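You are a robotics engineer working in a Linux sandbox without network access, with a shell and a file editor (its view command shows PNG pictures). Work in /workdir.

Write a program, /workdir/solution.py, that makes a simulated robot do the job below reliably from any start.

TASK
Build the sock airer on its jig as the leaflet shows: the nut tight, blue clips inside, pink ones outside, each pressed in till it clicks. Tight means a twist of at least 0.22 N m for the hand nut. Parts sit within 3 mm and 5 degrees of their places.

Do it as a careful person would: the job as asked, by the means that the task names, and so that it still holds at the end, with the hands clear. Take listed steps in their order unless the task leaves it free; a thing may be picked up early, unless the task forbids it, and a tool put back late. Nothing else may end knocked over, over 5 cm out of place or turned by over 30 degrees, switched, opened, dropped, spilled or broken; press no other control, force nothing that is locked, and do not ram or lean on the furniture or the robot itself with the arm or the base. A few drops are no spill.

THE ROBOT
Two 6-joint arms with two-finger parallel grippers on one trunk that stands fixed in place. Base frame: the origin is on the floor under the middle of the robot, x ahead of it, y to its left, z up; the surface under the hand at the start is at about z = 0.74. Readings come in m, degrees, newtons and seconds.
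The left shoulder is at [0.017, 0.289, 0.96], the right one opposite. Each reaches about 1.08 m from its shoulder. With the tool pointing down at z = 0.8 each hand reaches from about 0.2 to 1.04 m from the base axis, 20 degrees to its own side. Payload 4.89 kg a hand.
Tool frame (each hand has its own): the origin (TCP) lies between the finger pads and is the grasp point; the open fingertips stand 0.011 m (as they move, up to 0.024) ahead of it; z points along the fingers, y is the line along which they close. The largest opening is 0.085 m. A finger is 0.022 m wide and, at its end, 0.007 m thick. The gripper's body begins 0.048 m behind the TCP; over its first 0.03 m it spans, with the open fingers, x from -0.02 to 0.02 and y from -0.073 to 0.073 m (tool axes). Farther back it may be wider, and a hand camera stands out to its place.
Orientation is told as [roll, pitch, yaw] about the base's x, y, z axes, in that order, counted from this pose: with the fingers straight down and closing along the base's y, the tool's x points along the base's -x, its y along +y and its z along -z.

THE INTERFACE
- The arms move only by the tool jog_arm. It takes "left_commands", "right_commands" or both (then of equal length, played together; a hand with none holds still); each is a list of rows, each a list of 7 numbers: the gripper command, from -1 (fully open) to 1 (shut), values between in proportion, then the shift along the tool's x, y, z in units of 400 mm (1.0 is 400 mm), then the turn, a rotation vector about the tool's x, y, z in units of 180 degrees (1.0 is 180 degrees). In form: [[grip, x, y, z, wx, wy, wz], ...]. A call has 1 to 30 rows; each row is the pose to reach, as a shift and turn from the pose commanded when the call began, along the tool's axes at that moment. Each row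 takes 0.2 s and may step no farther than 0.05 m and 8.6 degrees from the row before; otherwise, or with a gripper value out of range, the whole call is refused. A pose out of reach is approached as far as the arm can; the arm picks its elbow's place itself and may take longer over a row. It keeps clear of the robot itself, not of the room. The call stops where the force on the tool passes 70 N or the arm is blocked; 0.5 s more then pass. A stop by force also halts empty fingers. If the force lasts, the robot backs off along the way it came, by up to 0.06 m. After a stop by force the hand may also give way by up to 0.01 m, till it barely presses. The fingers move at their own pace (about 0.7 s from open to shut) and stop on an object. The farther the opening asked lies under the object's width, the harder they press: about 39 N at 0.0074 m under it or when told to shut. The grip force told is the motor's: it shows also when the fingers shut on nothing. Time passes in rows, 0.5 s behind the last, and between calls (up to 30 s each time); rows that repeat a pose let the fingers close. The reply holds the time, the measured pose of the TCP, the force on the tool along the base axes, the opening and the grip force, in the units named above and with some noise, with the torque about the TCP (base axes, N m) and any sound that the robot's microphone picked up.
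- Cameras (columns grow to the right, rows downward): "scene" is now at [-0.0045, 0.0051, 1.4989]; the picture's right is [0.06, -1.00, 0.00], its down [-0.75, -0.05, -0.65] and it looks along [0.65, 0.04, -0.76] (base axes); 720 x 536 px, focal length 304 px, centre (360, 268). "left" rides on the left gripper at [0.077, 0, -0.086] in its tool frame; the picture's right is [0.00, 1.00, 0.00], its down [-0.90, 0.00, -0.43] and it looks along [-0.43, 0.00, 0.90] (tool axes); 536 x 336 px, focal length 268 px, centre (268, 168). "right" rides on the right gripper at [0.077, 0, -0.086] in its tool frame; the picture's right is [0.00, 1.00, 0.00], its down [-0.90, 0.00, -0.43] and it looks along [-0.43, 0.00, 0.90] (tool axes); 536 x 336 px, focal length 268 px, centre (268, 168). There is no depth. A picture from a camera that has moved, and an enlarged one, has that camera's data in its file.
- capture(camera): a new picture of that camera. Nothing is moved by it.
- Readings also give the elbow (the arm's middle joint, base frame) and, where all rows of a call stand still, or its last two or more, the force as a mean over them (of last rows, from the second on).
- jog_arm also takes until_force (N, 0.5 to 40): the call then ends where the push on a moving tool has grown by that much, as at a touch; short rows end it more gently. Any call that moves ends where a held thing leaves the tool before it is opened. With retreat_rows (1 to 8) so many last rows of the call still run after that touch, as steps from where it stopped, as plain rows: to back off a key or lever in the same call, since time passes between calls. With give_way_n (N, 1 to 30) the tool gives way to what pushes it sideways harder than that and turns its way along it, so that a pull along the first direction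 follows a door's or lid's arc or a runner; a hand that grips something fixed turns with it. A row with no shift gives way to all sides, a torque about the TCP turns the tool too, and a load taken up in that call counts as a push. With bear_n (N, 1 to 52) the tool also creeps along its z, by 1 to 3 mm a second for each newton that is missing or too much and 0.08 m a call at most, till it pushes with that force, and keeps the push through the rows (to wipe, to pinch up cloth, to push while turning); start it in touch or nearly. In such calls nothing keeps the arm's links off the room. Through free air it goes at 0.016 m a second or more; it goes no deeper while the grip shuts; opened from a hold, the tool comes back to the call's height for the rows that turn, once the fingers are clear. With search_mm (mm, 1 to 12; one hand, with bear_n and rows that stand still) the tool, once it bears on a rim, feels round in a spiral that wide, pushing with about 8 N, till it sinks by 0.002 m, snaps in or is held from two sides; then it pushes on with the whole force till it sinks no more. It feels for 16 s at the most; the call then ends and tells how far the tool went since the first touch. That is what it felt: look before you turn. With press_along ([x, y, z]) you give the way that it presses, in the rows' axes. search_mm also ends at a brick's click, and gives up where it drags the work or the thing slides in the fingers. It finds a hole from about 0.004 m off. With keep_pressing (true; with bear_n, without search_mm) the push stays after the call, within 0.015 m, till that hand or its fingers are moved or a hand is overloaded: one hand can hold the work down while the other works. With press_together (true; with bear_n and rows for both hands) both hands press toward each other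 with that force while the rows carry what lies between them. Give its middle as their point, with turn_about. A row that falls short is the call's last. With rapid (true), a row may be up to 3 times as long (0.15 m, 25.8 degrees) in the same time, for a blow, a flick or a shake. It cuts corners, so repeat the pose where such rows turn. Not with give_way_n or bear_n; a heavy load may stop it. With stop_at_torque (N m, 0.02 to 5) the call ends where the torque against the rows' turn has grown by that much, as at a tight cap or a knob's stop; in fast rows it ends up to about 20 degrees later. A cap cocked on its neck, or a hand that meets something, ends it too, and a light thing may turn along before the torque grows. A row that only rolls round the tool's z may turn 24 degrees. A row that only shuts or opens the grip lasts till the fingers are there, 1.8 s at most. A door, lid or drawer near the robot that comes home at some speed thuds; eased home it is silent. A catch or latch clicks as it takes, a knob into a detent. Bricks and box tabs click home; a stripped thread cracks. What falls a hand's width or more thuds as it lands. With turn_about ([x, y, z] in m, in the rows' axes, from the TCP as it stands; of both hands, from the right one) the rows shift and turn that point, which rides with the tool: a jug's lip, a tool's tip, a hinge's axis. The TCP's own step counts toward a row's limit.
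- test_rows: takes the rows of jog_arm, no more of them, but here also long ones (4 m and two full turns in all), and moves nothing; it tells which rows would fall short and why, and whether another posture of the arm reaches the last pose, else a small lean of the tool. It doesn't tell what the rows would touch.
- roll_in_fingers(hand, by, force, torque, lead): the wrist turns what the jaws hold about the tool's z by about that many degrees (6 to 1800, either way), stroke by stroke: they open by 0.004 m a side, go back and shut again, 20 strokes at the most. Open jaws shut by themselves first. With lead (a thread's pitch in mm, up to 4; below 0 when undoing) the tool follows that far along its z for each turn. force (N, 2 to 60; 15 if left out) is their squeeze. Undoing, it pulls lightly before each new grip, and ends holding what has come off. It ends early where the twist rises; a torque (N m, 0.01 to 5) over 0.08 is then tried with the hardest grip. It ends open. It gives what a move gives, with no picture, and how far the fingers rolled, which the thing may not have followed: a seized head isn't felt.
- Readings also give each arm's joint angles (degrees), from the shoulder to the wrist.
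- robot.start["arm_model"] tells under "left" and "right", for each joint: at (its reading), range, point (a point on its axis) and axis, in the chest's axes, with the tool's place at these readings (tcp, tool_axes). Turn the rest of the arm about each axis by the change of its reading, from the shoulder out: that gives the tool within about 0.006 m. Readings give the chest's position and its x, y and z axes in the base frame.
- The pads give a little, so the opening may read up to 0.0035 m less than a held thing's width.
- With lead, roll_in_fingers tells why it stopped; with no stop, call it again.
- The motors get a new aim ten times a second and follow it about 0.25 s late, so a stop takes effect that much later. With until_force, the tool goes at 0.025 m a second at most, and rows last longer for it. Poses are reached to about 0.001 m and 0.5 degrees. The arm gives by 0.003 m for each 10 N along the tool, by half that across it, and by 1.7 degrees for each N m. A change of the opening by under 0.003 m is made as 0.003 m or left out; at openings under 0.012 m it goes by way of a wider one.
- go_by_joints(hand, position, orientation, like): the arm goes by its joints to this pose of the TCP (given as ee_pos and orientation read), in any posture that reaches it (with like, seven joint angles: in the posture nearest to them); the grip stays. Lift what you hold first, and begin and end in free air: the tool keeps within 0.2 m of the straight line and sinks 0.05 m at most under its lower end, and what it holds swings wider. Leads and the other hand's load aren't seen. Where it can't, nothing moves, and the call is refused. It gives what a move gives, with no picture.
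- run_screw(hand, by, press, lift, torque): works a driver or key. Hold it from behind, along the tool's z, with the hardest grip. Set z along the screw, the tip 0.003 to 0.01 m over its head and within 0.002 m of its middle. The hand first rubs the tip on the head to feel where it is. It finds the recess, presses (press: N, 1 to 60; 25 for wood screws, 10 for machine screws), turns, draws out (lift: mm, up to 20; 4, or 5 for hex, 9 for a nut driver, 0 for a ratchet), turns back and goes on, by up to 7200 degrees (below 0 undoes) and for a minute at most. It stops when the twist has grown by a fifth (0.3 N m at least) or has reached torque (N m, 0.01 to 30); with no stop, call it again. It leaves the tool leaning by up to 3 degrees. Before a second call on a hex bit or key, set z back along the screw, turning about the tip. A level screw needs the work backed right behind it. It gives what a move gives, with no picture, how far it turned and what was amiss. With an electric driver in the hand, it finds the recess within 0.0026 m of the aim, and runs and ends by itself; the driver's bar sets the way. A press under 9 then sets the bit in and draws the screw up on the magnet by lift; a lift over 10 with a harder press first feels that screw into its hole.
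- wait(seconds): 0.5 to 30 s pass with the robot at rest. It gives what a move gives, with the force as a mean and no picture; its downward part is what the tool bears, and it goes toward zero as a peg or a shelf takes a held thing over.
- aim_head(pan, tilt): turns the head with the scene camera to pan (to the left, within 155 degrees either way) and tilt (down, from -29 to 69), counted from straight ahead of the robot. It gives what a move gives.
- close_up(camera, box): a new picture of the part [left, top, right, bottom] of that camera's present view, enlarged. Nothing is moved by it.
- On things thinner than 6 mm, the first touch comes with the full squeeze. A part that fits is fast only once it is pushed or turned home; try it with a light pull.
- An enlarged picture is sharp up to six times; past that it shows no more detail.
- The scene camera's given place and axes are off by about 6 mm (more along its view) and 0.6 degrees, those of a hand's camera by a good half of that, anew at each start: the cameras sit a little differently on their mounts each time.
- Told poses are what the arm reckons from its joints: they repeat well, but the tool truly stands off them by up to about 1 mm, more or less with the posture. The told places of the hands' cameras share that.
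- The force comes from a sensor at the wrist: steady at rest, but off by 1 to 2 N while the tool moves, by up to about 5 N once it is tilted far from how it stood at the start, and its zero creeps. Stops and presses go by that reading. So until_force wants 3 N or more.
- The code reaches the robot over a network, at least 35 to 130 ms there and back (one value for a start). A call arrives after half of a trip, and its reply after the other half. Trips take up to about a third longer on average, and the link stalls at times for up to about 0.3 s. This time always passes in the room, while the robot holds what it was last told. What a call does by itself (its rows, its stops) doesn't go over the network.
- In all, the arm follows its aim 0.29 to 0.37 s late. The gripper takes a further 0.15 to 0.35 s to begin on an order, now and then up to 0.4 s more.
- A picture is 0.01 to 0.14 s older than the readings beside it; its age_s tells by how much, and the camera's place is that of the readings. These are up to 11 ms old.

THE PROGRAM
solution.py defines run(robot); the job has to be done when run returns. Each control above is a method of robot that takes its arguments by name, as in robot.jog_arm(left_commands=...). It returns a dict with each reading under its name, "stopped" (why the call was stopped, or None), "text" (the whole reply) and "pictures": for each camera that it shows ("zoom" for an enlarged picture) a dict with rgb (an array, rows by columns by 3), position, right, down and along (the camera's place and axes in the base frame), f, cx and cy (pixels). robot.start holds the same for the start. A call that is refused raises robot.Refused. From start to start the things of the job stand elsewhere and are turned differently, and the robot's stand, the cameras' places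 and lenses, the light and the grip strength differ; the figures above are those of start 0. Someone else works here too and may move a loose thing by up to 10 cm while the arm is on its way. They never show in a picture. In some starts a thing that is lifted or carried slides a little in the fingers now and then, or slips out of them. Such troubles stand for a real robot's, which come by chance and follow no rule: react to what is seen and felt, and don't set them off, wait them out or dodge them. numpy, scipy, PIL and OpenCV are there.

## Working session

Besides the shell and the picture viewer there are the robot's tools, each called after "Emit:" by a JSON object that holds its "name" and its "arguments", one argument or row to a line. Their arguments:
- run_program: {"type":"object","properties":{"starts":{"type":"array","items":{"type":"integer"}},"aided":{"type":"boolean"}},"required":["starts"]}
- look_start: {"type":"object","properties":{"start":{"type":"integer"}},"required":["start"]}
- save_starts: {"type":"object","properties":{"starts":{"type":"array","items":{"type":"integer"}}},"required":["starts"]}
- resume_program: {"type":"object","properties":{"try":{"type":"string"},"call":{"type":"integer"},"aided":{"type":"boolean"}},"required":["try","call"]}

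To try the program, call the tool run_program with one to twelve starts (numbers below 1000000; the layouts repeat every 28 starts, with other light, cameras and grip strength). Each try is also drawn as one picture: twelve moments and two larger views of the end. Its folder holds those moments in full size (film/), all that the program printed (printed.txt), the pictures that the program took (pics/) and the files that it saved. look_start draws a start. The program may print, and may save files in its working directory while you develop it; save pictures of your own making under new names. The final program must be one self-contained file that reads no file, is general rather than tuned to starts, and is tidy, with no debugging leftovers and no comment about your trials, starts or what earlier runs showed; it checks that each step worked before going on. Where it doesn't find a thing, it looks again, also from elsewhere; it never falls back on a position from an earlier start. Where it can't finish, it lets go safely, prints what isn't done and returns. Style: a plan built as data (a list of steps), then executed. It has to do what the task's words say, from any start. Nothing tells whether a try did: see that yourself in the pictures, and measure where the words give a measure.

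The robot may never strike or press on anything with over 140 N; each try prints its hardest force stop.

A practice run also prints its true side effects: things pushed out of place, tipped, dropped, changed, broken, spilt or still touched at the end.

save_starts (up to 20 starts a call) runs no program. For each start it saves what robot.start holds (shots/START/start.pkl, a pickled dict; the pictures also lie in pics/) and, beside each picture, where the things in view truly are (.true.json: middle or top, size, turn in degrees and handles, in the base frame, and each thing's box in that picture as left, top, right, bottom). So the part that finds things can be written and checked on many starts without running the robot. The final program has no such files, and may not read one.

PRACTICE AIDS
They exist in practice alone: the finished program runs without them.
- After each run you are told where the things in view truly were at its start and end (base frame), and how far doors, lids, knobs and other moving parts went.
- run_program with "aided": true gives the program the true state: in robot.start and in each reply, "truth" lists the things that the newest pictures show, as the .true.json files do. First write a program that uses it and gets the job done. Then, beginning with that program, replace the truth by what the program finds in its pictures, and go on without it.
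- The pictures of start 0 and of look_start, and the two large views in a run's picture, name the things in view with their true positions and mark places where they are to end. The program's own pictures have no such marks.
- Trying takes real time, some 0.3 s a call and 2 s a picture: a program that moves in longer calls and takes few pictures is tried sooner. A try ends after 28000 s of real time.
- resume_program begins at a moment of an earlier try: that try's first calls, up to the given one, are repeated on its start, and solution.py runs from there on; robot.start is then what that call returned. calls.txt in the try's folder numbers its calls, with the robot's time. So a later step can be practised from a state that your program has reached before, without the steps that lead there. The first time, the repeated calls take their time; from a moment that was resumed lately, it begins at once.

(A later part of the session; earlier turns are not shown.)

```bash
cd /workdir && cat src/60_handling.py
```

```text
# ---------------------------------------------------------------- choosing grasps

SLACK = 12 * MM  # how much wider than a part the fingers open
RISE = 34 * MM   # how far over a part or a seat the hand stops to look
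SHOVE = 38 * MM  # how far the fingers go to push the board aside
STEEPEST = 72    # how far the tool may lean from straight down
DETOUR = 35      # the cost of laying a part down on the way; a degree of lean costs 1

# How to take a part, by which way out and, once chosen, where to. It is final if the part is built in from it.
Grasp = namedtuple("Grasp", "cost part hand tool way hold width final goal for_other", defaults=[None, False])


def cost_of(grasp):
    return grasp.cost if grasp else np.inf


def holds_on(shape, T, final):
    """Ways to hold a part that lies at T: their cost, its width and the tool's pose in the part's axes.

    To be built in, a part is held from above, across its y and not by an end.
    """
    sides = [side for side in SIDES_UP[:1 if final else None] if tilt_of(T @ side) < 50]
    for side, yaw in itertools.product(sides, range(0, 360, min(shape.symmetry, 180 if final else 90))):
        axes = side @ turn("z", yaw)
        length, width, height = shape.handle[np.abs(axes[:3, :3]).argmax(0)]
        floor = shift(z=-shape.handle[2] / 2) @ axes @ shift(z=max(2 * MM - height / 2, height / 2 - 21 * MM))
        grips = [x for x in shape.grips if width < 0.04 and abs(x) < (length / 4 if final else length / 2 + 3 * MM)]
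        for (rank, x), lean in itertools.product(enumerate(grips), span(shape.lean if final else STEEPEST, 6)):
            over = 6 * np.cos(np.radians(lean)) + 11 * abs(np.sin(np.radians(lean)))
            G = floor @ shift(x, 0, over * MM) @ turn("y", lean) @ DOWNWARD @ shift(z=6 * MM - FINGERTIP)
            across, wide, deep = apply(inv(G), shape.points).T
            extra = (2 * wide[(np.abs(across) < 11 * MM) & (deep < FINGERTIP)] - width).max(initial=0)
            key_unseen, grazing = shape.key[0] * G[0, 0] < 0, max(0, -lean - 18)
            yield 3 * rank + 5 * extra / MM + final * (15 * key_unseen + 3 * grazing), width + extra, G


def strain(hand, T):
    """What a tool's pose costs in lean and stretch; it is infinite where the hand cannot work."""
    lean = 180 - tilt_of(T)
    if lean > STEEPEST + 2 or not hand.reaches(T, 0.006) or not hand.reaches(raised(T, RISE), 0.004):
        return np.inf
    return lean / 2 + max(0, lean - 45) + 150 * max(0, 0.06 - hand.spare_reach(T))


def squeeze(bench, hand, T, opening, solids, way=UP):
    """What the narrowness of a way out from a tool's pose costs; it is infinite where the hand does not pass."""
    body = hand.body(T, opening)
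    gap = bench.gap(np.vstack([body + (*way * back, 0) for back in np.arange(4 * MM, 0.1, 0.012)]), solids)
    return 10 * max(0, 5 - gap / MM) if gap > 1.5 * MM else np.inf


def way_out(bench, hand, T, opening, solids):
    """The way by which the fingers come and go, and its cost: upward along the pads if free, else backward."""
    for extra, way in ((0, unit(UP - T[:3, 1] * T[2, 1])), (15, -T[:3, 2])):
        cost = extra + squeeze(bench, hand, T, opening, solids, way)
        if cost < np.inf:
            break
    return way, cost


def grasps(bench, part, T, final, held=None):
    """All ways in which a hand could take the part if it lay at T, or if the other held it there in that grasp."""
    solids = bench.solids([part]) + (held.hand.solids(T @ inv(held.hold), held.width) if held else [])
    hands, found = [bench.other(held.hand)] if held else bench.hands, []
    for (cost, width, G), hand in itertools.product(holds_on(part.shape, T, final), hands):
        cost += strain(hand, T @ G) + 10 * apart(hand.pose, T)[0] + 50 * bench.missed(T @ G)
        if cost < np.inf:
            way, narrow = way_out(bench, hand, T @ G, width + SLACK, solids)
            found.append(Grasp(cost + narrow, part, hand, T @ G, way, inv(G), width, final))
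    return [grasp for grasp in found if grasp.cost < np.inf]


def best_grasp(bench, candidates, goal):
    """Of grasps on one part, the best for putting it at the goal, or None."""
    options, best = [], None
    for grasp in candidates:
        for yaw in range(0, 360, grasp.part.shape.symmetry):
            end = goal @ turn("z", yaw)
            hand, T = grasp.hand, end @ inv(grasp.hold)
            effort = strain(hand, T) + 0.01 * abs(hand.roll(grasp.tool) - hand.roll(T))
            options.append(grasp._replace(cost=grasp.cost + effort, goal=end))
    solids = bench.solids([grasp.part for grasp in candidates[:1]])
    for grasp in sorted(options, key=cost_of):
        if grasp.cost >= cost_of(best):
            break
        narrow = squeeze(bench, grasp.hand, grasp.goal @ inv(grasp.hold), grasp.width + SLACK, solids)
        best = min(best, grasp._replace(cost=grasp.cost + narrow), key=cost_of)
    return best


def first_grasp(bench, candidates, groups):
    """The best grasp for the first of these groups of places in which any can be served, or None."""
    bests = (min((best_grasp(bench, candidates, T) for T in group), key=cost_of, default=None) for group in groups)
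    return next(filter(None, bests), None)


def on_ground(bench, T, beyond=0.0):
    """Whether a pose is among the places where things were seen to lie, or no farther beyond them than this."""
    return cv2.pointPolygonTest(bench.ground, T[:2, 3], True) > -beyond


def remoteness(place):
    """How far a place is from where both hands work best."""
    return np.hypot(place[0] - 0.5, place[1])


def table_places(bench, part, sides):
    """For each of these sides up, a dozen new poses at which the part can rest on the table, clear of all else."""
    solids = bench.solids([part]) + JIG.solids_at(bench.jig.pose, 0.045)
    spots = sorted(itertools.product(np.arange(0.4, 0.9, 0.04), span(0.6, 0.04)), key=remoteness)
    for side in sides:
        rest = shift(z=bench.table - apply(side, part.shape.edges[:, :3])[:, 2].min()) @ side
        poses = (shift(*spot) @ turn("z", yaw) @ rest for spot in spots for yaw in range(0, 360, 90))
        new = (T for T in poses if on_ground(bench, T) and np.greater(apart(T, part.pose), (0.1, 45)).any())
        yield from itertools.islice((T for T in new if clearance(balls_at(T, part.shape.balls), solids) > 0.02), 12)


def rest_places(bench, part):
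    return [table_places(bench, part, sides) for sides in part.shape.rests]


def ready_places(bench, part):
    """Poses at which the part can wait the right way up: on the table or, for a clip, in the board."""
    if part.shape is not CLIP:
        return table_places(bench, part, SIDES_UP[:1])
    return [T for board in bench.loose(BOARD, "wood") for T in board.pose @ BOARD_SEATS
            if clearance(balls_at(T, CLIP.balls), bench.solids([part, board])) > 0.005]


def offered(bench, grasp):
    """The grasp with a goal at which it holds a clip upright by its legs, in the air before the other hand, or None."""
    hand = grasp.hand
    place = np.array((0.5, -0.15 * np.sign(hand.shoulder[1]), bench.table + 0.27))
    goal = pose(place) @ turn("z", bearing(place - hand.shoulder) - bearing(grasp.hold[2, :3]))
    T = goal @ inv(grasp.hold)
    by_legs = apply(T, (0, 0, FINGERTIP))[2] < place[2] - 0.035
    if by_legs and -0.35 < T[2, 2] < 0.15 and hand.reaches(T, 0.006):
        return grasp._replace(goal=goal, for_other=True)
    return None


def stops_for(bench, part, firsts):
    """Those of the grasps that bring the part to a stop the right way up, with their goals."""
    upright = [grasp for grasp in firsts if part.shape is not CLIP or grasp.hold[2, 2] < -0.8]
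    if upright:
        yield from (best_grasp(bench, upright, place) for place in ready_places(bench, part))
    if part.shape is CLIP:
        yield from (offered(bench, grasp) for grasp in firsts)


def choose_grasp(bench, parts, goal):
    """The first grasp on the cheapest way of one of these parts to the goal, or None.

    The way is direct, or has a stop the right way up; a fallen part may need a rest on another side before that.
    """
    best = None
    for part in parts:
        if cost_of(best) > 15:
            best = min(best, best_grasp(bench, grasps(bench, part, part.pose, True), goal), key=cost_of)
    for part in parts:
        firsts = grasps(bench, part, part.pose, False) if cost_of(best) > DETOUR + 25 else []
        for first in sorted(stops_for(bench, part, firsts), key=cost_of):
            if cost_of(first) + DETOUR < cost_of(best):
                second = best_grasp(bench, grasps(bench, part, first.goal, True, first.for_other and first), goal)
                best = min(best, first._replace(cost=first.cost + DETOUR + cost_of(second)), key=cost_of)
        if part.fallen and not best:
            best = first_grasp(bench, firsts, rest_places(bench, part))
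    return best


# ---------------------------------------------------------------- handling

def holds(hand):
    return hand.width > 0.006


def confirm(bench, hand, part):
    """Measures the part under the hand anew; returns whether it lies about as it was thought to."""
    view = hand.snap(part.points).behind(bench.solids([part]))
    T, seen = locate(view, part.shape, part.colour, part.pose)
    distance, angle = apart(T, part.pose)
    if seen < 0.45 or distance > 0.006 or angle > 12:
        bench.forget(part)
        return False
    part.pose = ribbed_face([view], T) if part.shape is ARM else T
    upturned = apart(part.pose, T)[1] > 90
    part.fallen = part.fallen or upturned
    return not upturned


def release(hand, way=UP * RISE):
    """Lets go of the part where it is and draws the fingers clear of it."""
    hand.load.pose = hand.load_pose
    hand.grip(hand.width + SLACK)
    hand.load = None
    hand.move(moved(hand.pose, way), 0.008)


def come_near(bench, hand, T, way):
    """Brings the tool near to a pose, down this way out."""
    if way[2] > 0.99:
        bench.go(hand, moved(T, way * RISE))
    else:
        bench.go(hand, moved(T, way * 0.09))
        hand.move(moved(T, way * RISE), 0.01)


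def pick(bench, grasp):
    """Takes a part as chosen, unless a last look shows that it has been moved."""
    part, hand, way, bench.grasp = grasp.part, grasp.hand, grasp.way, grasp
    hand.grip(grasp.width + SLACK)
    come_near(bench, hand, grasp.tool, way)
    if not confirm(bench, hand, part):
        return
    tool, other = part.pose @ inv(grasp.hold), bench.other(hand)
    hand.settle(moved(tool, way * RISE), (0, 0, FINGERTIP))
    if hand.feel(-way * RISE, 5, 3 * MM):
        hand.move(moved(hand.pose, way * MM))
    leeway = 3.5 * MM if grasp.final else 6 * MM
    if (hand.pose - tool)[:3, 3] @ way < leeway:
        hand.grip(0)
    if not holds(hand) or hand.width > grasp.width + leeway:
        hand.grip(grasp.width + SLACK)
        hand.move(moved(hand.pose, way * RISE), 0.008)
        bench.forget(part)
        bench.misses.append(tool)
        raise Trouble(f"the fingers did not get the {part}")
    offset = apply(inv(hand.pose), part.pose[:3, 3]) - grasp.hold[:3, 3]
    hand.load, hand.hold = part, moved(grasp.hold, offset * (1, 0, 1))
    if other.load:
        release(other, -other.pose[:3, 2] * 0.06)
    elif hand.feel(way * 0.016, 15, 5 * MM):
        raise Trouble(f"the {part} did not come up")


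def measure_hold(hand, view):
    """Measures how the part lies in the fingers: as it was thought to, a little slid, or far off."""
    shape, expected, pads = hand.load.shape, hand.load_pose, hand.pose @ shift(z=FINGERTIP - 0.008)
    if not holds(hand):
        raise Trouble(f"the {hand.load} is no longer in the fingers")
    colour, enough = (None, 0.6) if shape is CLIP else (hand.load.colour, 0.7)
    play = play_on(hand.hold[1, :3], 3, 2, 0.4)
    if shape is CLIP and hand.hold[2, 2] < -0.8:  # seen nearly end on, a shift down looks like one to the side
        play = np.array((0.15, 0.5, 0.3, 0.3, 0.12, 0.1))

    def slid(pitches, across, down, freedom):
        turned = spread(pads, pitches=pitches) @ inv(pads) @ expected
        steps = [pose((x * unit(pads[:3, 0] * (1, 1, 0)) - z * UP) * MM) for x in across for z in down]
        guess = view.best_of(shape, colour, np.concatenate([step @ turned for step in steps]), 0.6 * MM)
        return fit([view], shape, colour, guess, play + freedom, 1.8 * MM)

    T, seen = fit([view], shape, colour, expected, play, 1.8 * MM)
    others = [slid([0], [0], np.arange(0, 10, 0.5), 0)]
    if seen < max(enough + 0.1, others[0][1] - 0.12):
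        others += [slid(pitch + span(8, 2), span(16, 1), span(10, 1), 1) for pitch in span(32, 16)]
    if best_seen(others)[1] > seen + 0.12:
        T, seen = best_seen(others)
    if seen < enough:
        raise Trouble(f"the {hand.load} is not made out in the fingers")
    hand.hold = inv(hand.pose) @ T


def past_load(bench, hand, view, T, base):
    """The view with the hand's load, at the tool's pose T, and all that stands on the base in its way."""
    beneath = [base, bench.jig, *bench.loose(BOARD, "wood")]
    return view.behind(bench.solids(beneath, 1.5 * MM) + hand.load.shape.solids_at(T @ hand.hold, 1.5 * MM))


def lookout(bench, hand, base, over, marks):
    """The free pose nearest to the one over a seat from which the camera sees a good share of these marks."""
    axes = unit(over[:3, :2].T * (1, 1, 0))
    steps = sorted(itertools.product(np.arange(-0.08, 0.03, 0.02), span(0.04, 0.02)), key=np.linalg.norm)
    poses = [moved(over, step @ axes) for step in steps]
    poses = [T for T in poses if hand.reaches(T) and bench.room(hand, [T]) > 0.006]
    shown = [past_load(bench, hand, hand.outlook(T), T, base).shows(marks).sum() for T in poses]
    return next((T for T, count in zip(poses, shown) if count >= 0.6 * max(shown)), over)


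def line_up(bench, hand, base, seat, height):
    """Looks at the held part and at its seat on the base, and brings it to this height over the seat."""
    part, over = hand.load, raised(base.pose @ seat @ inv(hand.hold), RISE)
    rims = apply(base.pose, base.shape.edges[base.shape.edges[:, 8] > 0.5, :3])
    distances = np.linalg.norm(rims - apply(base.pose @ seat, part.shape.key), axis=1)
    marks = rims[distances < (0.03 if base.shape is ARM else 0.08)]
    outlook = lookout(bench, hand, base, over, marks)
    bench.go(hand, outlook)
    view = hand.snap(np.vstack([marks, apply(hand.load_pose, part.shape.points)]), 0.006)
    measure_hold(hand, view)
    view, guess = past_load(bench, hand, view, hand.pose, base), base.pose
    if base.shape is ARM:
        guess = view.best_of(ARM, base.colour, [bench.swung(guess, angle) for angle in span(4, 0.25)], 0.5 * MM)
    T, seen = fit([view], base.shape, base.colour, guess, KNOWN)
    if seen > 0.5:
        base.pose = T
    seated = base.pose @ seat @ inv(hand.hold)
    if apart(hand.pose, raised(seated, RISE))[0] > 0.012:
        bench.go(hand, raised(seated, RISE))
    hand.settle(raised(seated, height), apply(hand.hold, part.shape.key))


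def engage(bench, hand, base, seat, brink, drop):
    """Lowers the held part toward its seat until it is at least drop below the brink.

    Where it stops on the brink, it is aimed anew and tried at more and more places round the aim.
    """
    asides = np.vstack([(0, 0)] + [polygon(0.7 * MM * ring, 6 * ring) for ring in (1, 2, 3)])
    for count in (1, 7, len(asides)):
        line_up(bench, hand, base, seat, brink + 5 * MM)
        seated, highs = base.pose @ seat @ inv(hand.hold), []
        for aside in asides[:count]:
            if highs:
                hand.settle(shift(*aside, max(highs) + 3 * MM) @ seated, apply(hand.hold, hand.load.shape.key))
            if not hand.feel(-UP * (brink + 0.016), 4, 0.8 * MM) or not holds(hand):
                raise Trouble(f"the {hand.load} does not meet its seat")
            highs.append(hand.load_pose[2, 3] - (base.pose @ seat)[2, 3])
            if highs[-1] < np.clip(np.median(highs), brink, brink + drop) - drop:
                return
            hand.move(raised(hand.pose, max(brink - highs[-1], 0) + 5 * MM), 0.008)
        hand.move(raised(seated, RISE), 0.008)
    raise Trouble(f"the {hand.load} stops {highs[0] / MM:.0f} mm over its seat")


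def set_down(bench, hand, goal):
    """Puts the held part on the table, or a clip into the board."""
    part = hand.load
    part.fallen = tilt_of(goal) > 1
    if part.shape is CLIP and not part.fallen:
        engage(bench, hand, Part(SOCKET, "wood", raised(goal, -CLIP_HEIGHT)), shift(z=CLIP_HEIGHT), CLIP_STUD, 5 * MM)
    else:
        bench.go(hand, raised(goal @ inv(hand.hold), RISE))
        measure_hold(hand, hand.snap(apply(hand.load_pose, part.shape.points)))
        hand.settle(raised(goal @ inv(hand.hold), 0.008))
        hand.feel(-UP * 0.016, 4, 1 * MM)
    release(hand)
    part.pose = goal
    confirm(bench, hand, part)


def put_aside(bench, hand):
    """Frees the hand: neatly if that can be done, else by lowering the part, as it hangs, to the bare table."""
    part = hand.load
    held = [bench.grasp._replace(hand=hand, tool=hand.pose, hold=hand.hold, width=hand.width)]
    neat = first_grasp(bench, held, [ready_places(bench, part), *rest_places(bench, part)])
    if neat:
        with contextlib.suppress(Trouble):
            set_down(bench, hand, neat.goal)
    if hand.load and holds(hand):
        sides = (pose(axes=(T @ hand.hold)[:3, :3]) for T in (hand.pose, DOWNWARD))
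        places = ([raised(T, RISE) for T in table_places(bench, part, [side])] for side in sides)
        rough = first_grasp(bench, held, places)
        if rough:
            with contextlib.suppress(NoWay):
                bench.go(hand, rough.goal @ inv(rough.hold))
        hand.feel(-UP * (hand.pose[2, 3] - bench.table), 4)
        release(hand)
        bench.forget(part)


def hand_over(bench, held, goal):
    """Holds a clip up by its legs and takes it by its head with the other hand; returns that hand's grasp."""
    giver, part = held.hand, held.part
    bench.go(giver, held.goal @ inv(held.hold))
    measure_hold(giver, giver.snap(apply(giver.load_pose, part.shape.points)))
    part.pose = giver.load_pose
    grasp = best_grasp(bench, grasps(bench, part, part.pose, True, held._replace(hold=giver.hold)), goal)
    if grasp:
        pick(bench, grasp)
    if giver.load:
        raise Trouble(f"the {part} did not pass from hand to hand")
    return grasp


def fingertip_on(point, axes):
    """The pose with these axes at which the shut fingers' lowest point is at this point, and that lowest point."""
    lowest = (-np.clip(0.07 * axes[2, 0], -0.01, 0.01), 0, FINGERTIP)
    return pose(point - axes[:3, :3] @ lowest, axes[:3, :3]), lowest


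def touches_at(bench, point, solids):
    """The ways to bring shut fingertips to a point: their cost, the hand, the tool's pose and its way out."""
    for hand, heading, lean in itertools.product(bench.hands, range(0, 360, 30), span(STEEPEST, 9)):
        T, _ = fingertip_on(point, turn("ZY", (heading, lean)) @ DOWNWARD)
        if strain(hand, T) < np.inf:
            way, narrow = way_out(bench, hand, T, 0, solids)
            if narrow < np.inf:
                yield strain(hand, T) + narrow + 50 * bench.missed(T), hand, T, way


def drag(bench, part):
    """Drags a lying part to a freer place under the shut fingertips; returns whether there was a way to."""
    solids, balls = bench.solids([part]), balls_at(part.pose, part.shape.balls)
    tops = np.array([ball[:3] + UP * ball[3] for ball in balls if ball[3] > 5 * MM])
    tops = tops[~hidden(tops + UP * 4 * MM, tops[0] + UP, part.shape.solids_at(part.pose))]
    touches = [(cost + 300 * np.linalg.norm(top - balls[:, :3].mean(0)), *how)
               for top in tops for cost, *how in touches_at(bench, top, solids)]
    lengthwise = turn("z", bearing(balls[-1] - balls[0]))[:2, :2]
    goals = [shift(*lengthwise @ step) @ part.pose for radius in (0.025, 0.06, 0.1) for step in polygon(radius, 12)]
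    for goal in sorted(goals, key=lambda T: remoteness(T[:3, 3]) + 2 * apart(T, part.pose)[0] + bench.missed(T) / 5):
        steps = [pose((goal - part.pose)[:3, 3] * k) for k in np.linspace(0, 1, 12)]
        room = clearance(np.vstack([balls_at(step, balls) for step in steps[1:]]), solids)
        if (room < min(2.5 * MM, clearance(balls, solids) - 3 * MM)
                or not on_ground(bench, goal, 0.04 if part.shape is ARM else 0.3)
                or min(map(cost_of, [None, *grasps(bench, part, goal, False)])) > 40):
            continue
        for _, hand, T, way in sorted(touches, key=lambda touch: touch[0])[:40]:
            if all(strain(hand, step @ T) + squeeze(bench, hand, step @ T, 0, solids, way) < np.inf for step in steps):
                hand.grip(0)
                come_near(bench, hand, T, way)
                if hand.feel(-way * RISE, 4, 1 * MM) or hand.feel(-UP * 0.011, 4, 1 * MM):
                    hand.play([step @ raised(hand.pose, -3 * MM) for step in steps], until_force=20)
                hand.move(moved(hand.pose, way * RISE), 0.008)
                part.pose = goal
                bench.forget(part)
                bench.misses += [T, goal]
                return True
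    return False


def shove_board(bench, clip):
    """Pushes the board a little from the jig, once only, if this clip stands close to it; returns whether it did."""
    away, pushes = (clip.pose - bench.jig.pose)[:3, 3], []
    if bench.board_shoved or np.linalg.norm(away) > 0.18:
        return False
    for board in bench.loose(BOARD, "wood"):
        for side, half in zip(board.pose @ np.array(QUARTERS), BOARD_HALVES * 2):
            point, push = apply(side, (-half - 0.02, 0, -0.009)), side[:3, 0]
            for cost, hand, T, way in touches_at(bench, point, bench.solids()) if push @ away > 0 else ():
                cost += squeeze(bench, hand, moved(T, push * 0.014), 0, bench.solids([board]), way)
                cost += strain(hand, moved(T, push * SHOVE)) - 100 * push @ unit(away)
                pushes += [(cost, hand, T, way, push)] if cost < np.inf else []
    if not pushes:
        return False
    _, hand, T, way, push = min(pushes, key=lambda each: each[0])
    hand.grip(0)
    come_near(bench, hand, T, way)
    if not hand.feel(-way * RISE, 5, 3 * MM):
        bench.board_shoved = True
        hand.feel(push * SHOVE, 15)
        hand.move(T, 0.008)
    hand.move(moved(T, way * RISE), 0.008)
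    bench.forget(clip)
    bench.misses.append(T)
    return True


def fetch(bench, shape, colour, goal):
    """Takes a loose part, a fallen one first, to be put at the goal; returns the hand and the goal's turn."""
    for _ in range(8):
        search(bench, shape, colour, anyhow=True)
        parts = sorted(bench.loose(shape, colour), key=lambda part: apart(part.pose, goal)[0])
        if not parts:
            raise Trouble(f"a {colour} {shape.name} is not to be found")
        fallen = [part for part in parts if part.fallen]
        standing = [part for part in parts if part in standing_clips(bench)]
        grasp = choose_grasp(bench, fallen, goal)
        if not grasp and any(drag(bench, part) for part in fallen if part.points[:, 2].mean() > bench.jig.pose[2, 3]):
            continue
        if not grasp:
            grasp = choose_grasp(bench, [part for part in parts if not part.fallen], goal)
            if cost_of(grasp) > 2 * DETOUR and any(shove_board(bench, clip) for clip in standing):
                continue
        if not grasp:
            if any(drag(bench, part) for part in parts if part not in standing):
                continue
            break
        pick(bench, grasp)
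        if grasp.hand.load and grasp.for_other:
            grasp = hand_over(bench, grasp, goal)
        if grasp.hand.load and grasp.final:
            return grasp.hand, inv(goal) @ grasp.goal
        if grasp.hand.load:
            set_down(bench, grasp.hand, grasp.goal)
    raise Trouble(f"no hand can take the {colour} {shape.name} to its place")
```

```bash
cd /workdir && cat src/10_geometry.py src/40_bench.py
```

```text
"""Builds the sock airer on its jig: six arms, the hand nut, six blue and six pink clips.

Each hand camera is calibrated on the hub. Parts are found by colour and measured by fitting
their edges: where they lie, in the fingers, and once more where they were put.
Poses are 4 x 4 matrices, lengths are in metres and angles in degrees.
"""
import contextlib
import copy
import itertools
from collections import namedtuple

import cv2
import numpy as np
from scipy import ndimage
from scipy.optimize import least_squares
from scipy.spatial.transform import Rotation

MM = 0.001
UP = np.array([0.0, 0.0, 1.0])


class Trouble(Exception):
    """Something did not go as planned; the step may be tried again."""


class NoWay(Trouble):
    """A hand cannot get to a place; nothing has moved."""


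# ---------------------------------------------------------------- poses

def pose(position=(0, 0, 0), axes=np.eye(3)):
    T = np.eye(4)
    T[:3, :3], T[:3, 3] = axes, position
    return T


def turn(axes, degrees):
    return pose(axes=Rotation.from_euler(axes, degrees, degrees=True).as_matrix())


def shift(x=0.0, y=0.0, z=0.0):
    return pose((x, y, z))


def raised(T, height):
    return shift(z=height) @ T


def moved(T, step):
    return pose(step) @ T


def inv(T):
    return pose(-T[:3, :3].T @ T[:3, 3], T[:3, :3].T)


def apply(T, points):
    return np.asarray(points) @ T[:3, :3].T + T[:3, 3]


def nudge(v):
    """The pose for three shifts and a rotation vector."""
    return pose(v[:3], cv2.Rodrigues(np.radians(np.asarray(v[3:6], float)))[0])


def twist(T):
    """The inverse of nudge."""
    return np.r_[T[:3, 3], Rotation.from_matrix(T[:3, :3]).as_rotvec(degrees=True)]


def apart(A, B):
    """The distance and the angle between two poses."""
    cosine = (np.trace(A[:3, :3].T @ B[:3, :3]) - 1) / 2
    return np.linalg.norm(A[:3, 3] - B[:3, 3]), np.degrees(np.arccos(np.clip(cosine, -1, 1)))


def unit(v):
    return v / np.maximum(np.linalg.norm(v, axis=-1, keepdims=True), 1e-12)


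def tilt_of(T):
    return np.degrees(np.arccos(np.clip(T[2, 2], -1, 1)))


def bearing(v):
    return np.degrees(np.arctan2(v[1], v[0]))


def levelled(T):
    return pose(T[:3, 3]) @ turn("z", bearing(T[:3, 0]))


# ---------------------------------------------------------------- shapes

def polygon(radius, sides, x=0.0):
    angles = np.arange(sides) * 2 * np.pi / sides
    return np.c_[x + radius * np.cos(angles), radius * np.sin(angles)]


def rectangle(x0, x1, y0, y1):
    return np.array([(x0, y0), (x1, y0), (x1, y1), (x0, y1)], float)


def prism(outline, low, high, frame=np.eye(4)):
    """The planes of a convex solid, sides first. The outline runs anticlockwise, in mm."""
    corners = np.asarray(outline) * MM
    out = unit(np.roll(corners, -1, 0) - corners)[:, ::-1] * (1, -1)
    sides = np.c_[out, np.zeros(len(out)), -(out * corners).sum(1)]
    return np.vstack([sides, (0, 0, 1, -high * MM), (0, 0, -1, low * MM)]) @ inv(frame)


def edge(a, b, face, wall, depth, spacing, frame=np.eye(4)):
    """Samples of a straight edge given in mm: point, direction, both normals, the wall's depth.

    An edge is used where it is an outline, or where its wall shows some pixels wide.
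    """
    a, b = np.array(a, float), np.array(b, float)
    count = max(1, int(np.linalg.norm(b - a) / spacing))
    points = apply(frame, np.linspace(a, b, count + 2)[1:-1] * MM)
    vectors = unit(np.array([b - a, face, wall], float)) @ frame[:3, :3].T
    return np.c_[points, np.tile(np.r_[vectors.ravel(), depth * MM], (count, 1))]


def rim(outline, z, depth, spacing, frame=np.eye(4)):
    """The edges round a face that looks up; a hole's outline runs clockwise."""
    return np.vstack([edge((*a, z), (*b, z), UP, (b[1] - a[1], a[0] - b[0], 0), depth, spacing, frame)
                      for a, b in zip(outline, np.roll(outline, -1, 0))])


def hidden(points, eye, solids, inset=0.0):
    """Which points a solid hides from the eye."""
    result = np.zeros(len(points), bool)
    for planes in solids:
        start = points @ planes[:, :3].T + planes[:, 3] + inset
        rate = (eye - points) @ planes[:, :3].T + 1e-15
        crossing = -start / rate
        enter = np.where(rate < 0, crossing, 0).max(1).clip(0)
        result |= enter < np.where(rate > 0, crossing, 1).min(1).clip(None, 1)
    return result


def clearance(balls, solids):
    """The least gap between balls (centre, radius) and solids."""
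    least = np.inf
    middle = balls[:, :3].mean(0)
    size = (np.linalg.norm(balls[:, :3] - middle, axis=1) + balls[:, 3]).max()
    for planes in solids:
        if (planes[:, :3] @ middle + planes[:, 3]).max() - size > least:
            continue
        outside = balls[:, :3] @ planes[:, :3].T + planes[:, 3]
        side, cap = outside[:, :-2].max(1), outside[:, -2:].max(1)
        gap = np.where((side > 0) & (cap > 0), np.hypot(side, cap), np.maximum(side, cap))
        least = min(least, (gap - balls[:, 3]).min())
    return least


def balls_at(T, balls):
    return np.c_[apply(T, balls[:, :3]), balls[:, 3]]


class Shape:
    """A rigid thing: edges to look for, solids that hide and obstruct, and balls that fill it."""

    def __init__(self, name, edges, solids, balls=(), key=(0, 0, 0), handle=(0, 0, 0), grips=(0,), lean=0,
                 symmetry=360, rests=()):
        self.name, self.edges, self.solids = name, np.vstack(edges), solids
        self.points = self.edges[::3, :3]
        self.balls = np.array(balls, float).reshape(-1, 4) * MM
        self.key = np.array(key) * MM        # the point that has to meet its seat
        self.handle = np.array(handle) * MM  # the size of the block, just under its origin, by which it is held
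        self.width = self.handle[1]          # between the fingers while it is built in
        self.grips = np.array(grips) * MM    # where along the handle it may be taken, the best first
        self.lean = lean                     # how far the tool may lean while it is built in
        self.symmetry = symmetry             # the least turn that leaves it the same
        self.rests = rests                   # groups of sides that may be up while it is righted, the best first

    def solids_at(self, T, margin=0.0):
        back = inv(T)
        return [planes @ back - (0, 0, 0, margin) for planes in self.solids]


DEEP = 1e6
OVER = turn("x", 180)
SIDES_UP = [np.eye(4), turn("y", 90), turn("y", -90), turn("x", 90), turn("x", -90), OVER]

# The jig with the hub. Origin: on the hub's axis, at the level where the arms lie; x through a pin.
JIG_HEIGHT, PIN_RADIUS, PIN_HEIGHT, STUD_HEIGHT = 78 * MM, 26 * MM, 11 * MM, 26.3 * MM
WEDGE = np.array([(22.22, -2.32), (40.35, -13.13), (40.35, 13.13), (22.22, 2.32)])
SLOTS = [turn("z", 60 * k) for k in range(6)]
JIG = Shape(
    "jig",
    [rim(WEDGE, 9, DEEP, 2.5, slot @ turn("z", 30)) for slot in SLOTS]
    + [rim(polygon(3.07, 10, 26), 10.25, DEEP, 9, slot) for slot in SLOTS]
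    + [rim(polygon(68.05, 80)[::-1], 0, 6, 9)],
    [prism(WEDGE, 0, 9, slot @ turn("z", 30)) for slot in SLOTS]
    + [prism(polygon(4.5, 8), 0, 26.3), prism(polygon(148, 36), -20, 0)])

# The four posts on which the jig stands. Origin: that of the jig; x through a post.
QUARTERS = [turn("z", 90 * k) for k in range(4)]
POSTS = Shape(
    "posts",
    [rim(polygon(11, 12, 112), z, 0, 9, quarter) for quarter in QUARTERS for z in (-70, -55, -40)],
    [prism(polygon(radius, 10, 112), -78, top, quarter)
     for quarter in QUARTERS for radius, top in ((16, -20), (25, -75))])

# An arm. Origin: the middle of its ribbed face; x from the pin's hole toward the outer end.
ARM_HEIGHT = 12 * MM
PIN_HOLE, CLIP_HOLES = -55 * MM, {"blue": -3 * MM, "pink": 51 * MM}
ARM_FACES = (np.eye(4), shift(z=-ARM_HEIGHT) @ OVER)
ARM_RIBS = (rectangle(-35, -15, -3, 3), rectangle(9, 39, -3, 3))
ARM = Shape(
    "arm",
    [rim(rectangle(-63, 63, -8, 8), 0, 12, 2.5, face) for face in ARM_FACES]
    + [rim(polygon(radius, 20, x)[::-1], 0, DEEP, 9, face)
       for face in ARM_FACES for x, radius in ((-55, 3.47), (-3, 2.92), (51, 2.92))],
    [prism(rectangle(-63, 63, -8, 8), -12, 0)] + [prism(rib, 0, 2.5) for rib in ARM_RIBS],
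    [(x, y, -6, 6.5) for x in range(-57, 58, 19) for y in (-3, 3)],
    key=(-55, 0, -12), handle=(126, 16, 12), grips=(-8, 8, -22, 24, 40, -40, 56, -56), lean=30,
    rests=(SIDES_UP[1:3], SIDES_UP[3:]))
RIBS = Shape("ribs", [rim(rib, 2.5, DEEP, 2.5) for rib in ARM_RIBS], ARM.solids)

# The hand nut, taken as round. Origin: the middle of the knob's top.
NUT_HEIGHT, NUT_PITCH = 24 * MM, 1.25
NUT = Shape(
    "nut",
    [rim(polygon(16.75, 48), 0, 20, 9), rim(polygon(4.24, 30)[::-1], 0, DEEP, 9),
     rim(polygon(38.1, 60), -20, 4, 9), rim(polygon(38.1, 60), 24, 4, 9, OVER)],
    [prism(polygon(16.9, 16), -20, 0), prism(polygon(38.1, 20), -24, -20)],
    [(x, y, -22, 3) for x, y in polygon(36, 16)] + [(0, 0, -11, 13)],
    key=(0, 0, -24), handle=(33.5, 33.5, 19.5), symmetry=30)

# A clip. Origin: the middle of its jaws' end; the stud points along -z, y is across its flat sides.
CLIP_HEIGHT, CLIP_STUD = 55 * MM, 8 * MM
CLIP_SIDES = [turn("z", yaw) @ turn("x", 90) for yaw in (0, 180)]
CLIP_PROFILE = np.array([(6.6, -46.8), (10.4, -46.8), (6.62, -24.5), (5.92, -4.65), (3.6, 0), (0.38, 0)])
CLIP_HEAD = np.array(list(itertools.product((-3, 3), (-3, 0, 3), (-1, -5, -10)))) * MM  # points inside the jaws


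def clip_edges(side):
    """The edges of one half of a clip: round both flat sides, and from one of them to the other."""
    walls = [(b[1] - a[1], a[0] - b[0], 0) for a, b in zip(CLIP_PROFILE, CLIP_PROFILE[1:])] + [(-1, 0, 0)]
    edges = []
    for a, b, wall, next_wall in zip(CLIP_PROFILE, CLIP_PROFILE[1:], walls, walls[1:]):
        edges += [edge((*a, z), (*b, z), (0, 0, z), wall, 0, 1.0, side) for z in (-6, 6)]
        edges += [edge((*b, -5), (*b, 5), wall, next_wall, 0, 0.6, side)] if np.cross(wall, next_wall)[2] > 0 else []
    return np.vstack(edges)


def both_halves(profile):
    return prism(np.vstack([profile, profile[::-1] * (-1, 1)]), -6, 6, CLIP_SIDES[0])


CLIP = Shape(
    "clip",
    [clip_edges(side) for side in CLIP_SIDES],
    [both_halves(CLIP_PROFILE[2:5]), both_halves(CLIP_PROFILE[1:3]),
     prism(polygon(6.5, 12), -55, -51), prism(polygon(2.8, 8), -63, -47)],
    [(0, 0, -7, 8), (0, 0, -23, 9), (0, 0, -41, 12), (0, 0, -53, 7), (0, 0, -60, 3)],
    key=(0, 0, -63), handle=(13.2, 12, 47), grips=(0, -4, 4, -16, 16, -23, 23), lean=36, symmetry=180,
    rests=(SIDES_UP[1:5],))

# The board in which the clips stand. Origin: the middle of its top.
BOARD_HEIGHT, BOARD_HALVES = 15 * MM, (72 * MM, 90 * MM)
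BOARD = Shape("board", [rim(rectangle(-72, 72, -90, 90), 0, 15, 4)], [prism(rectangle(-72, 72, -90, 90), -15, 0)])
SOCKET = Shape("socket", [rim(rectangle(-3.2, 3.2, -3.2, 3.2)[::-1], 0, DEEP, 1)], [])
BOARD_SEATS = np.array([shift(x * MM, y * MM, CLIP_HEIGHT) for x in (-52, 0, 52) for y in (-69, -23, 23, 69)])

# The leaflet, a tent of card, with a margin. Origin: the middle of its lower edge; it leans toward x.
LEAFLET = Shape("leaflet", [rim(rectangle(0, 305, -215, 215), 0, 0, 25, shift(z=0.005) @ turn("y", -60))],
                [prism([(-12, 0), (250, 0), (165, 280), (145, 280)], -225, 225, turn("x", 90))])


# ---------------------------------------------------------------- the workplace

TABLE = 0.74
FREE = 0.02  # the gap kept in travelling
KNOWN = (1, 2, 0.01, 0.01, 0.01, 0.5)  # the play of a thing that has been measured before


class Part:
    """A thing on the table, where it was last seen, and whether it is built in or lies as it fell."""

    def __init__(self, shape, colour, T, fixed=False):
        self.shape, self.colour, self.pose, self.fixed, self.fallen = shape, colour, T, fixed, False

    def __str__(self):
        return f"{self.colour or 'airer'} {self.shape.name}"

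    @property
    def points(self):
        return apply(self.pose, self.shape.points)


class Bench:
    """What is known of the table, and how the hands get about on it."""

    def __init__(self, robot):
        self.robot = robot
        self.hands = [Hand(robot, "left"), Hand(robot, "right")]
        self.table = TABLE
        self.jig = self.leaflet = None
        self.parts = []
        self.doubt = 0.025  # how far the leaflet may stand from where it was seen
        self.home = None    # the hub's pose as it was found
        self.ground = []    # the outline of all that was seen to lie on the table
        self.built = {}     # the part that each finished step put in
        self.lost = []      # places at which parts went missing, the latest first
        self.grasp = None   # how the last part was taken
        self.misses = []    # poses that are better not tried a second time
        self.board_shoved = False

    def other(self, hand):
        return self.hands[hand is self.hands[0]]

    def loose(self, shape, colour):
        held = [hand.load for hand in self.hands]
        return [p for p in self.parts if (p.shape, p.colour) == (shape, colour) and not p.fixed and p not in held]

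    def forget(self, part):
        """Notes that a part is no longer known to be where it was."""
        self.parts = [each for each in self.parts if each is not part]
        self.lost.insert(0, part.pose[:2, 3])

    def missed(self, T):
        return sum(np.less(apart(T, miss), (0.008, 15)).all() for miss in self.misses)

    def solids(self, without=(), margin=0.0):
        """Everything that stands on the table, but for these parts and those in a hand."""
        skipped = [*without, *(hand.load for hand in self.hands)]
        solids = [] if self.leaflet is None else LEAFLET.solids_at(self.leaflet, self.doubt)
        return solids + [s for p in self.parts if p not in skipped for s in p.shape.solids_at(p.pose, margin)]

    def swung(self, T, angle):
        """A pose turned about the hub's axis."""
        return self.jig.pose @ turn("z", angle) @ inv(self.jig.pose) @ T

    def gap(self, balls, solids):
        return min(clearance(balls, solids), (balls[:, 2] - balls[:, 3]).min() - self.table)

    def room(self, hand, poses):
        """The least gap that the hand and its load keep in passing these poses."""
        balls = [hand.body(T, hand.width) for T in poses]
        if hand.load:
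            balls += [balls_at(T @ hand.hold, hand.load.shape.balls) for T in poses]
        other = self.other(hand)
        return self.gap(np.vstack(balls), self.solids() + (other.solids(other.pose, other.width) if other.load else []))

    def way(self, hand, goal):
        """A free path to the goal: straight if possible, else out from under any rim and over the things between."""
        start = hand.pose
        tightest = self.room(hand, [start, goal]) - 1.5 * MM
        narrow = np.clip(tightest, -3 * MM, 1 * MM)

        def above(T, height, inward=0):
            T = raised(T, max(0.0, self.table + height - T[2, 3]))
            step = unit((hand.shoulder - T[:3, 3]) * (1, 1, 0)) * 0.005
            return next((P for P in (pose(step * k) @ T for k in range(inward, 60)) if hand.spare_reach(P) > 0), T)

        def free(a, b, wanted):
            path = [a] + hand.line(a, b, 0.012)
            between = [T for T in path if min(apart(T, start)[0], apart(T, goal)[0]) > 0.025]
            return (min(map(hand.spare_reach, path)) > -4 * MM and self.room(hand, path) >= min(wanted, tightest)
                    and (not between or self.room(hand, between) >= wanted))

        if free(start, goal, 0.006 if apart(start, goal)[0] < 0.12 else FREE):
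            stops = [start, goal]
        else:
            asides = [start] + [shift(*step) @ start for radius in (0.02, 0.05, 0.09) for step in polygon(radius, 12)]
            out = next((T for wanted, T in itertools.product((0.008, narrow), asides)
                        if free(start, T, min(wanted, tightest)) and free(T, above(T, 0.14), wanted)), start)
            for wanted, inward, height in itertools.product((FREE, 0.006), (0, 30), np.arange(0.1, 0.4, 0.04)):
                stops = [start, out, above(out, height), above(out, height, inward),
                         above(goal, height, inward), above(goal, height), goal]
                if all(free(stops[k], stops[k + 1], narrow if k in (1, 5) else wanted) for k in (2, 4, 3, 1, 5)):
                    break
            else:
                raise NoWay(f"the {hand.name} hand has no free way")
        legs = [(a, b) for a, b in zip(stops, stops[1:]) if not np.allclose(a, b)]
        return [T for a, b in legs for T in hand.line(a, b, 0.03 if hand.load else 0.04) + [b]] or [goal]

    def go(self, hand, goal):
        """Takes a hand to a pose in free air, with the other one out of the way unless it holds something."""
        if not self.other(hand).load:
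            self.park(self.other(hand))
        hand.follow(self.way(hand, goal))

    def park(self, hand):
        if hand.pose[2, 2] > -0.5:  # a level tool has to be turned down before it comes near its shoulder
            hand.follow(self.way(hand, hand.posed((hand.pose + hand.rest)[:3, 3] / 2, -UP, 0)))
        if apart(hand.pose, hand.rest)[0] > 0.02:
            hand.follow(self.way(hand, hand.rest))

    def viewpoint(self, hand, points, distance, roll=None, pointing=-UP):
        """The free pose, nearest to this roll and pointing, from which the camera sees the points."""
        middle, solids = points.mean(0), self.solids([p for p in self.parts if not p.fixed])
        roll = hand.roll(hand.pose) if roll is None else roll
        pointings = [pointing] + [leaning(tilt, bearing(middle - hand.shoulder) + swing)
                                  for tilt in (10, 20, 30, 40, 50) for swing in (0, -40, 40, -80, 80)]
        options = []
        for z, r in itertools.product(pointings, [roll, *span(150, 50)]):
            T = hand.posed(middle, z, r)
            T = pose(middle - apply(T, hand.mount[:3, 3] + GAZE * distance)) @ T
            if hand.reaches(T, 0.005):
                unseen = hidden(points, apply(T, hand.mount[:3, 3]), solids, 2 * MM).mean()
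                options.append((100 * np.linalg.norm(z - pointing) + 0.15 * abs(r - roll) + 200 * unseen, T))
        for _, T in sorted(options, key=lambda option: option[0]):
            if self.room(hand, [T]) > 0.025:
                return T
        raise NoWay(f"the {hand.name} hand finds no place to look from")

    def nearer_hand(self, place):
        return min(self.hands, key=lambda hand: np.linalg.norm(place - hand.shoulder))

    def head_view(self):
        for hand in self.hands:
            self.park(hand)
        picture = self.robot.capture(camera="scene")["pictures"]["scene"]
        return View(picture, grey_of({"rgb": picture["rgb"][len(picture["rgb"]) // 3:, 180:-180]}))


def leaning(tilt, heading):
    """The direction that is so far from straight down, toward this heading."""
    return apply(turn("yz", (-tilt, heading)), -UP)


def find_jig(bench):
    """Finds the jig and the leaflet with the head."""
    for pan, tilt in ((0, 48), (20, 45), (-20, 45), (0, 60)):
        bench.robot.aim_head(pan=pan, tilt=tilt)
        view = bench.head_view()
        middle = spot_jig(view, bench.table + JIG_HEIGHT)
        if bench.jig is None and middle is not None:
            bench.jig = Part(JIG, None, pose(middle), fixed=True)
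            bench.parts.append(bench.jig)
        if bench.leaflet is None:
            places = np.array(list(itertools.product(np.arange(0.5, 1.3, 0.01), span(0.8, 0.01), [bench.table])))
            bench.leaflet = spot_leaflet(view, places, span(45, 3), 0.011)
        if bench.jig and bench.leaflet is not None:
            return
    if not bench.jig:
        raise Trouble("the jig is not to be seen")


def solve_mount(views, poses, level=None):
    """The jig's pose and the camera's error that agree best with several views of the hub."""
    play = np.array([20 * MM] * 3 + [0.2, 0.2, 10] + [5 * MM] * 3 + [0.5] * 3)
    anchor, x = levelled(poses[0]), np.zeros(12)
    if level is not None:
        anchor[2, 3], play[2] = level, 0.01 * MM
    matches = [view.match(JIG, None, T, 0.5 * MM) for view, T in zip(views, poses)]

    def misses(v):
        jig, error = anchor @ nudge((v * play)[:6]), nudge((v * play)[6:])
        return np.concatenate([view.misses(m, jig, view.told @ error) for view, m in zip(views, matches)])

    for soft in (20, 3, 1):
        x = least_squares(lambda v: np.r_[softened(misses(v), soft), 5 * v], x, method="lm").x
    if np.median(np.abs(misses(x))) > 1.0:
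        raise Trouble("the views of the hub disagree")
    return levelled(anchor @ nudge((x * play)[:6])), CAMERA_MOUNT @ nudge((x * play)[6:])


def feel_level(bench, hand):
    """The level of the jig's ring, by a light touch."""
    middle = bench.jig.pose[:3, 3]
    place = middle + 0.105 * unit((hand.shoulder - middle) * (1, 1, 0))
    hand.grip(0.02)
    bench.go(hand, hand.posed(place + UP * (FINGERTIP + 0.009), -UP, hand.roll(hand.pose)))
    touched = hand.feel(-UP * 0.018, 4, 0.8 * MM)
    hand.pause()
    level = hand.pose[2, 3] - FINGERTIP
    hand.move(raised(hand.pose, 0.04))
    if not touched:
        raise Trouble("the jig is not where it was seen")
    return level


def calibrate(bench, side):
    """Measures the hub from several sides, and with it how the hand's camera sits."""
    hand = next(hand for hand in bench.hands if hand.name == side)
    hand.grip(FULL_OPENING)
    jig, views, poses = bench.jig.pose, [], []
    outward = bearing(jig[:3, 3] - hand.shoulder)
    for roll, tilt, swing in ((0, 20, 0), (-70, 25, 80), (-150, 0, 0), (-70, 25, -60),
                              (70, 25, -80), (150, 0, 0), (70, 25, 60)):
        points = apply(jig, JIG.points)
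        bench.go(hand, bench.viewpoint(hand, points, 0.19, roll, leaning(tilt, outward + swing)))
        view = hand.snap(points, 0.02 if views else 0.05)
        guess = jig
        if not views:
            middle = spot_jig(view, jig[2, 3])
            guess = jig if middle is None else pose(middle, jig[:3, :3])
            guess = view.best_of(JIG, None, spread(guess, span(6, 2), span(6, 2), yaws=span(30, 4)), 2 * MM)
        guess = view.best_of(JIG, None, spread(guess, span(18, 1.5), span(18, 1.5)), 2 * MM)
        T, seen = fit([view], JIG, None, guess, (20, 20, 10, 1, 1, 5), 3 * MM)
        if seen > 0.6:
            jig = jig if views else T
            views.append(view)
            poses.append(T)
    if len(views) < 5:
        raise Trouble(f"the {side} camera does not make out the hub")
    bench.jig.pose, hand.mount = solve_mount(views, poses)
    bench.jig.pose, hand.mount = solve_mount(views, poses, feel_level(bench, hand))
    bench.home, bench.table = bench.jig.pose, bench.jig.pose[2, 3] - JIG_HEIGHT


def measure_leaflet(bench):
    """Measures more closely where the leaflet stands, so that the hands can work beside it."""
    if bench.leaflet is not None:
        hand, yaw = bench.nearer_hand(bench.leaflet[:3, 3]), bearing(bench.leaflet[:3, 0])
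        bench.go(hand, bench.viewpoint(hand, apply(bench.leaflet, LEAFLET.points), 0.5, 0, leaning(45, yaw)))
        hand.grip(FULL_OPENING)
        places = spread(bench.leaflet, span(60, 2), span(60, 2))[:, :3, 3]
        T = spot_leaflet(hand.snap(), places, yaw + span(8, 1), 0.004)
        if T is not None:
            bench.leaflet, bench.doubt = T, 0.0
```

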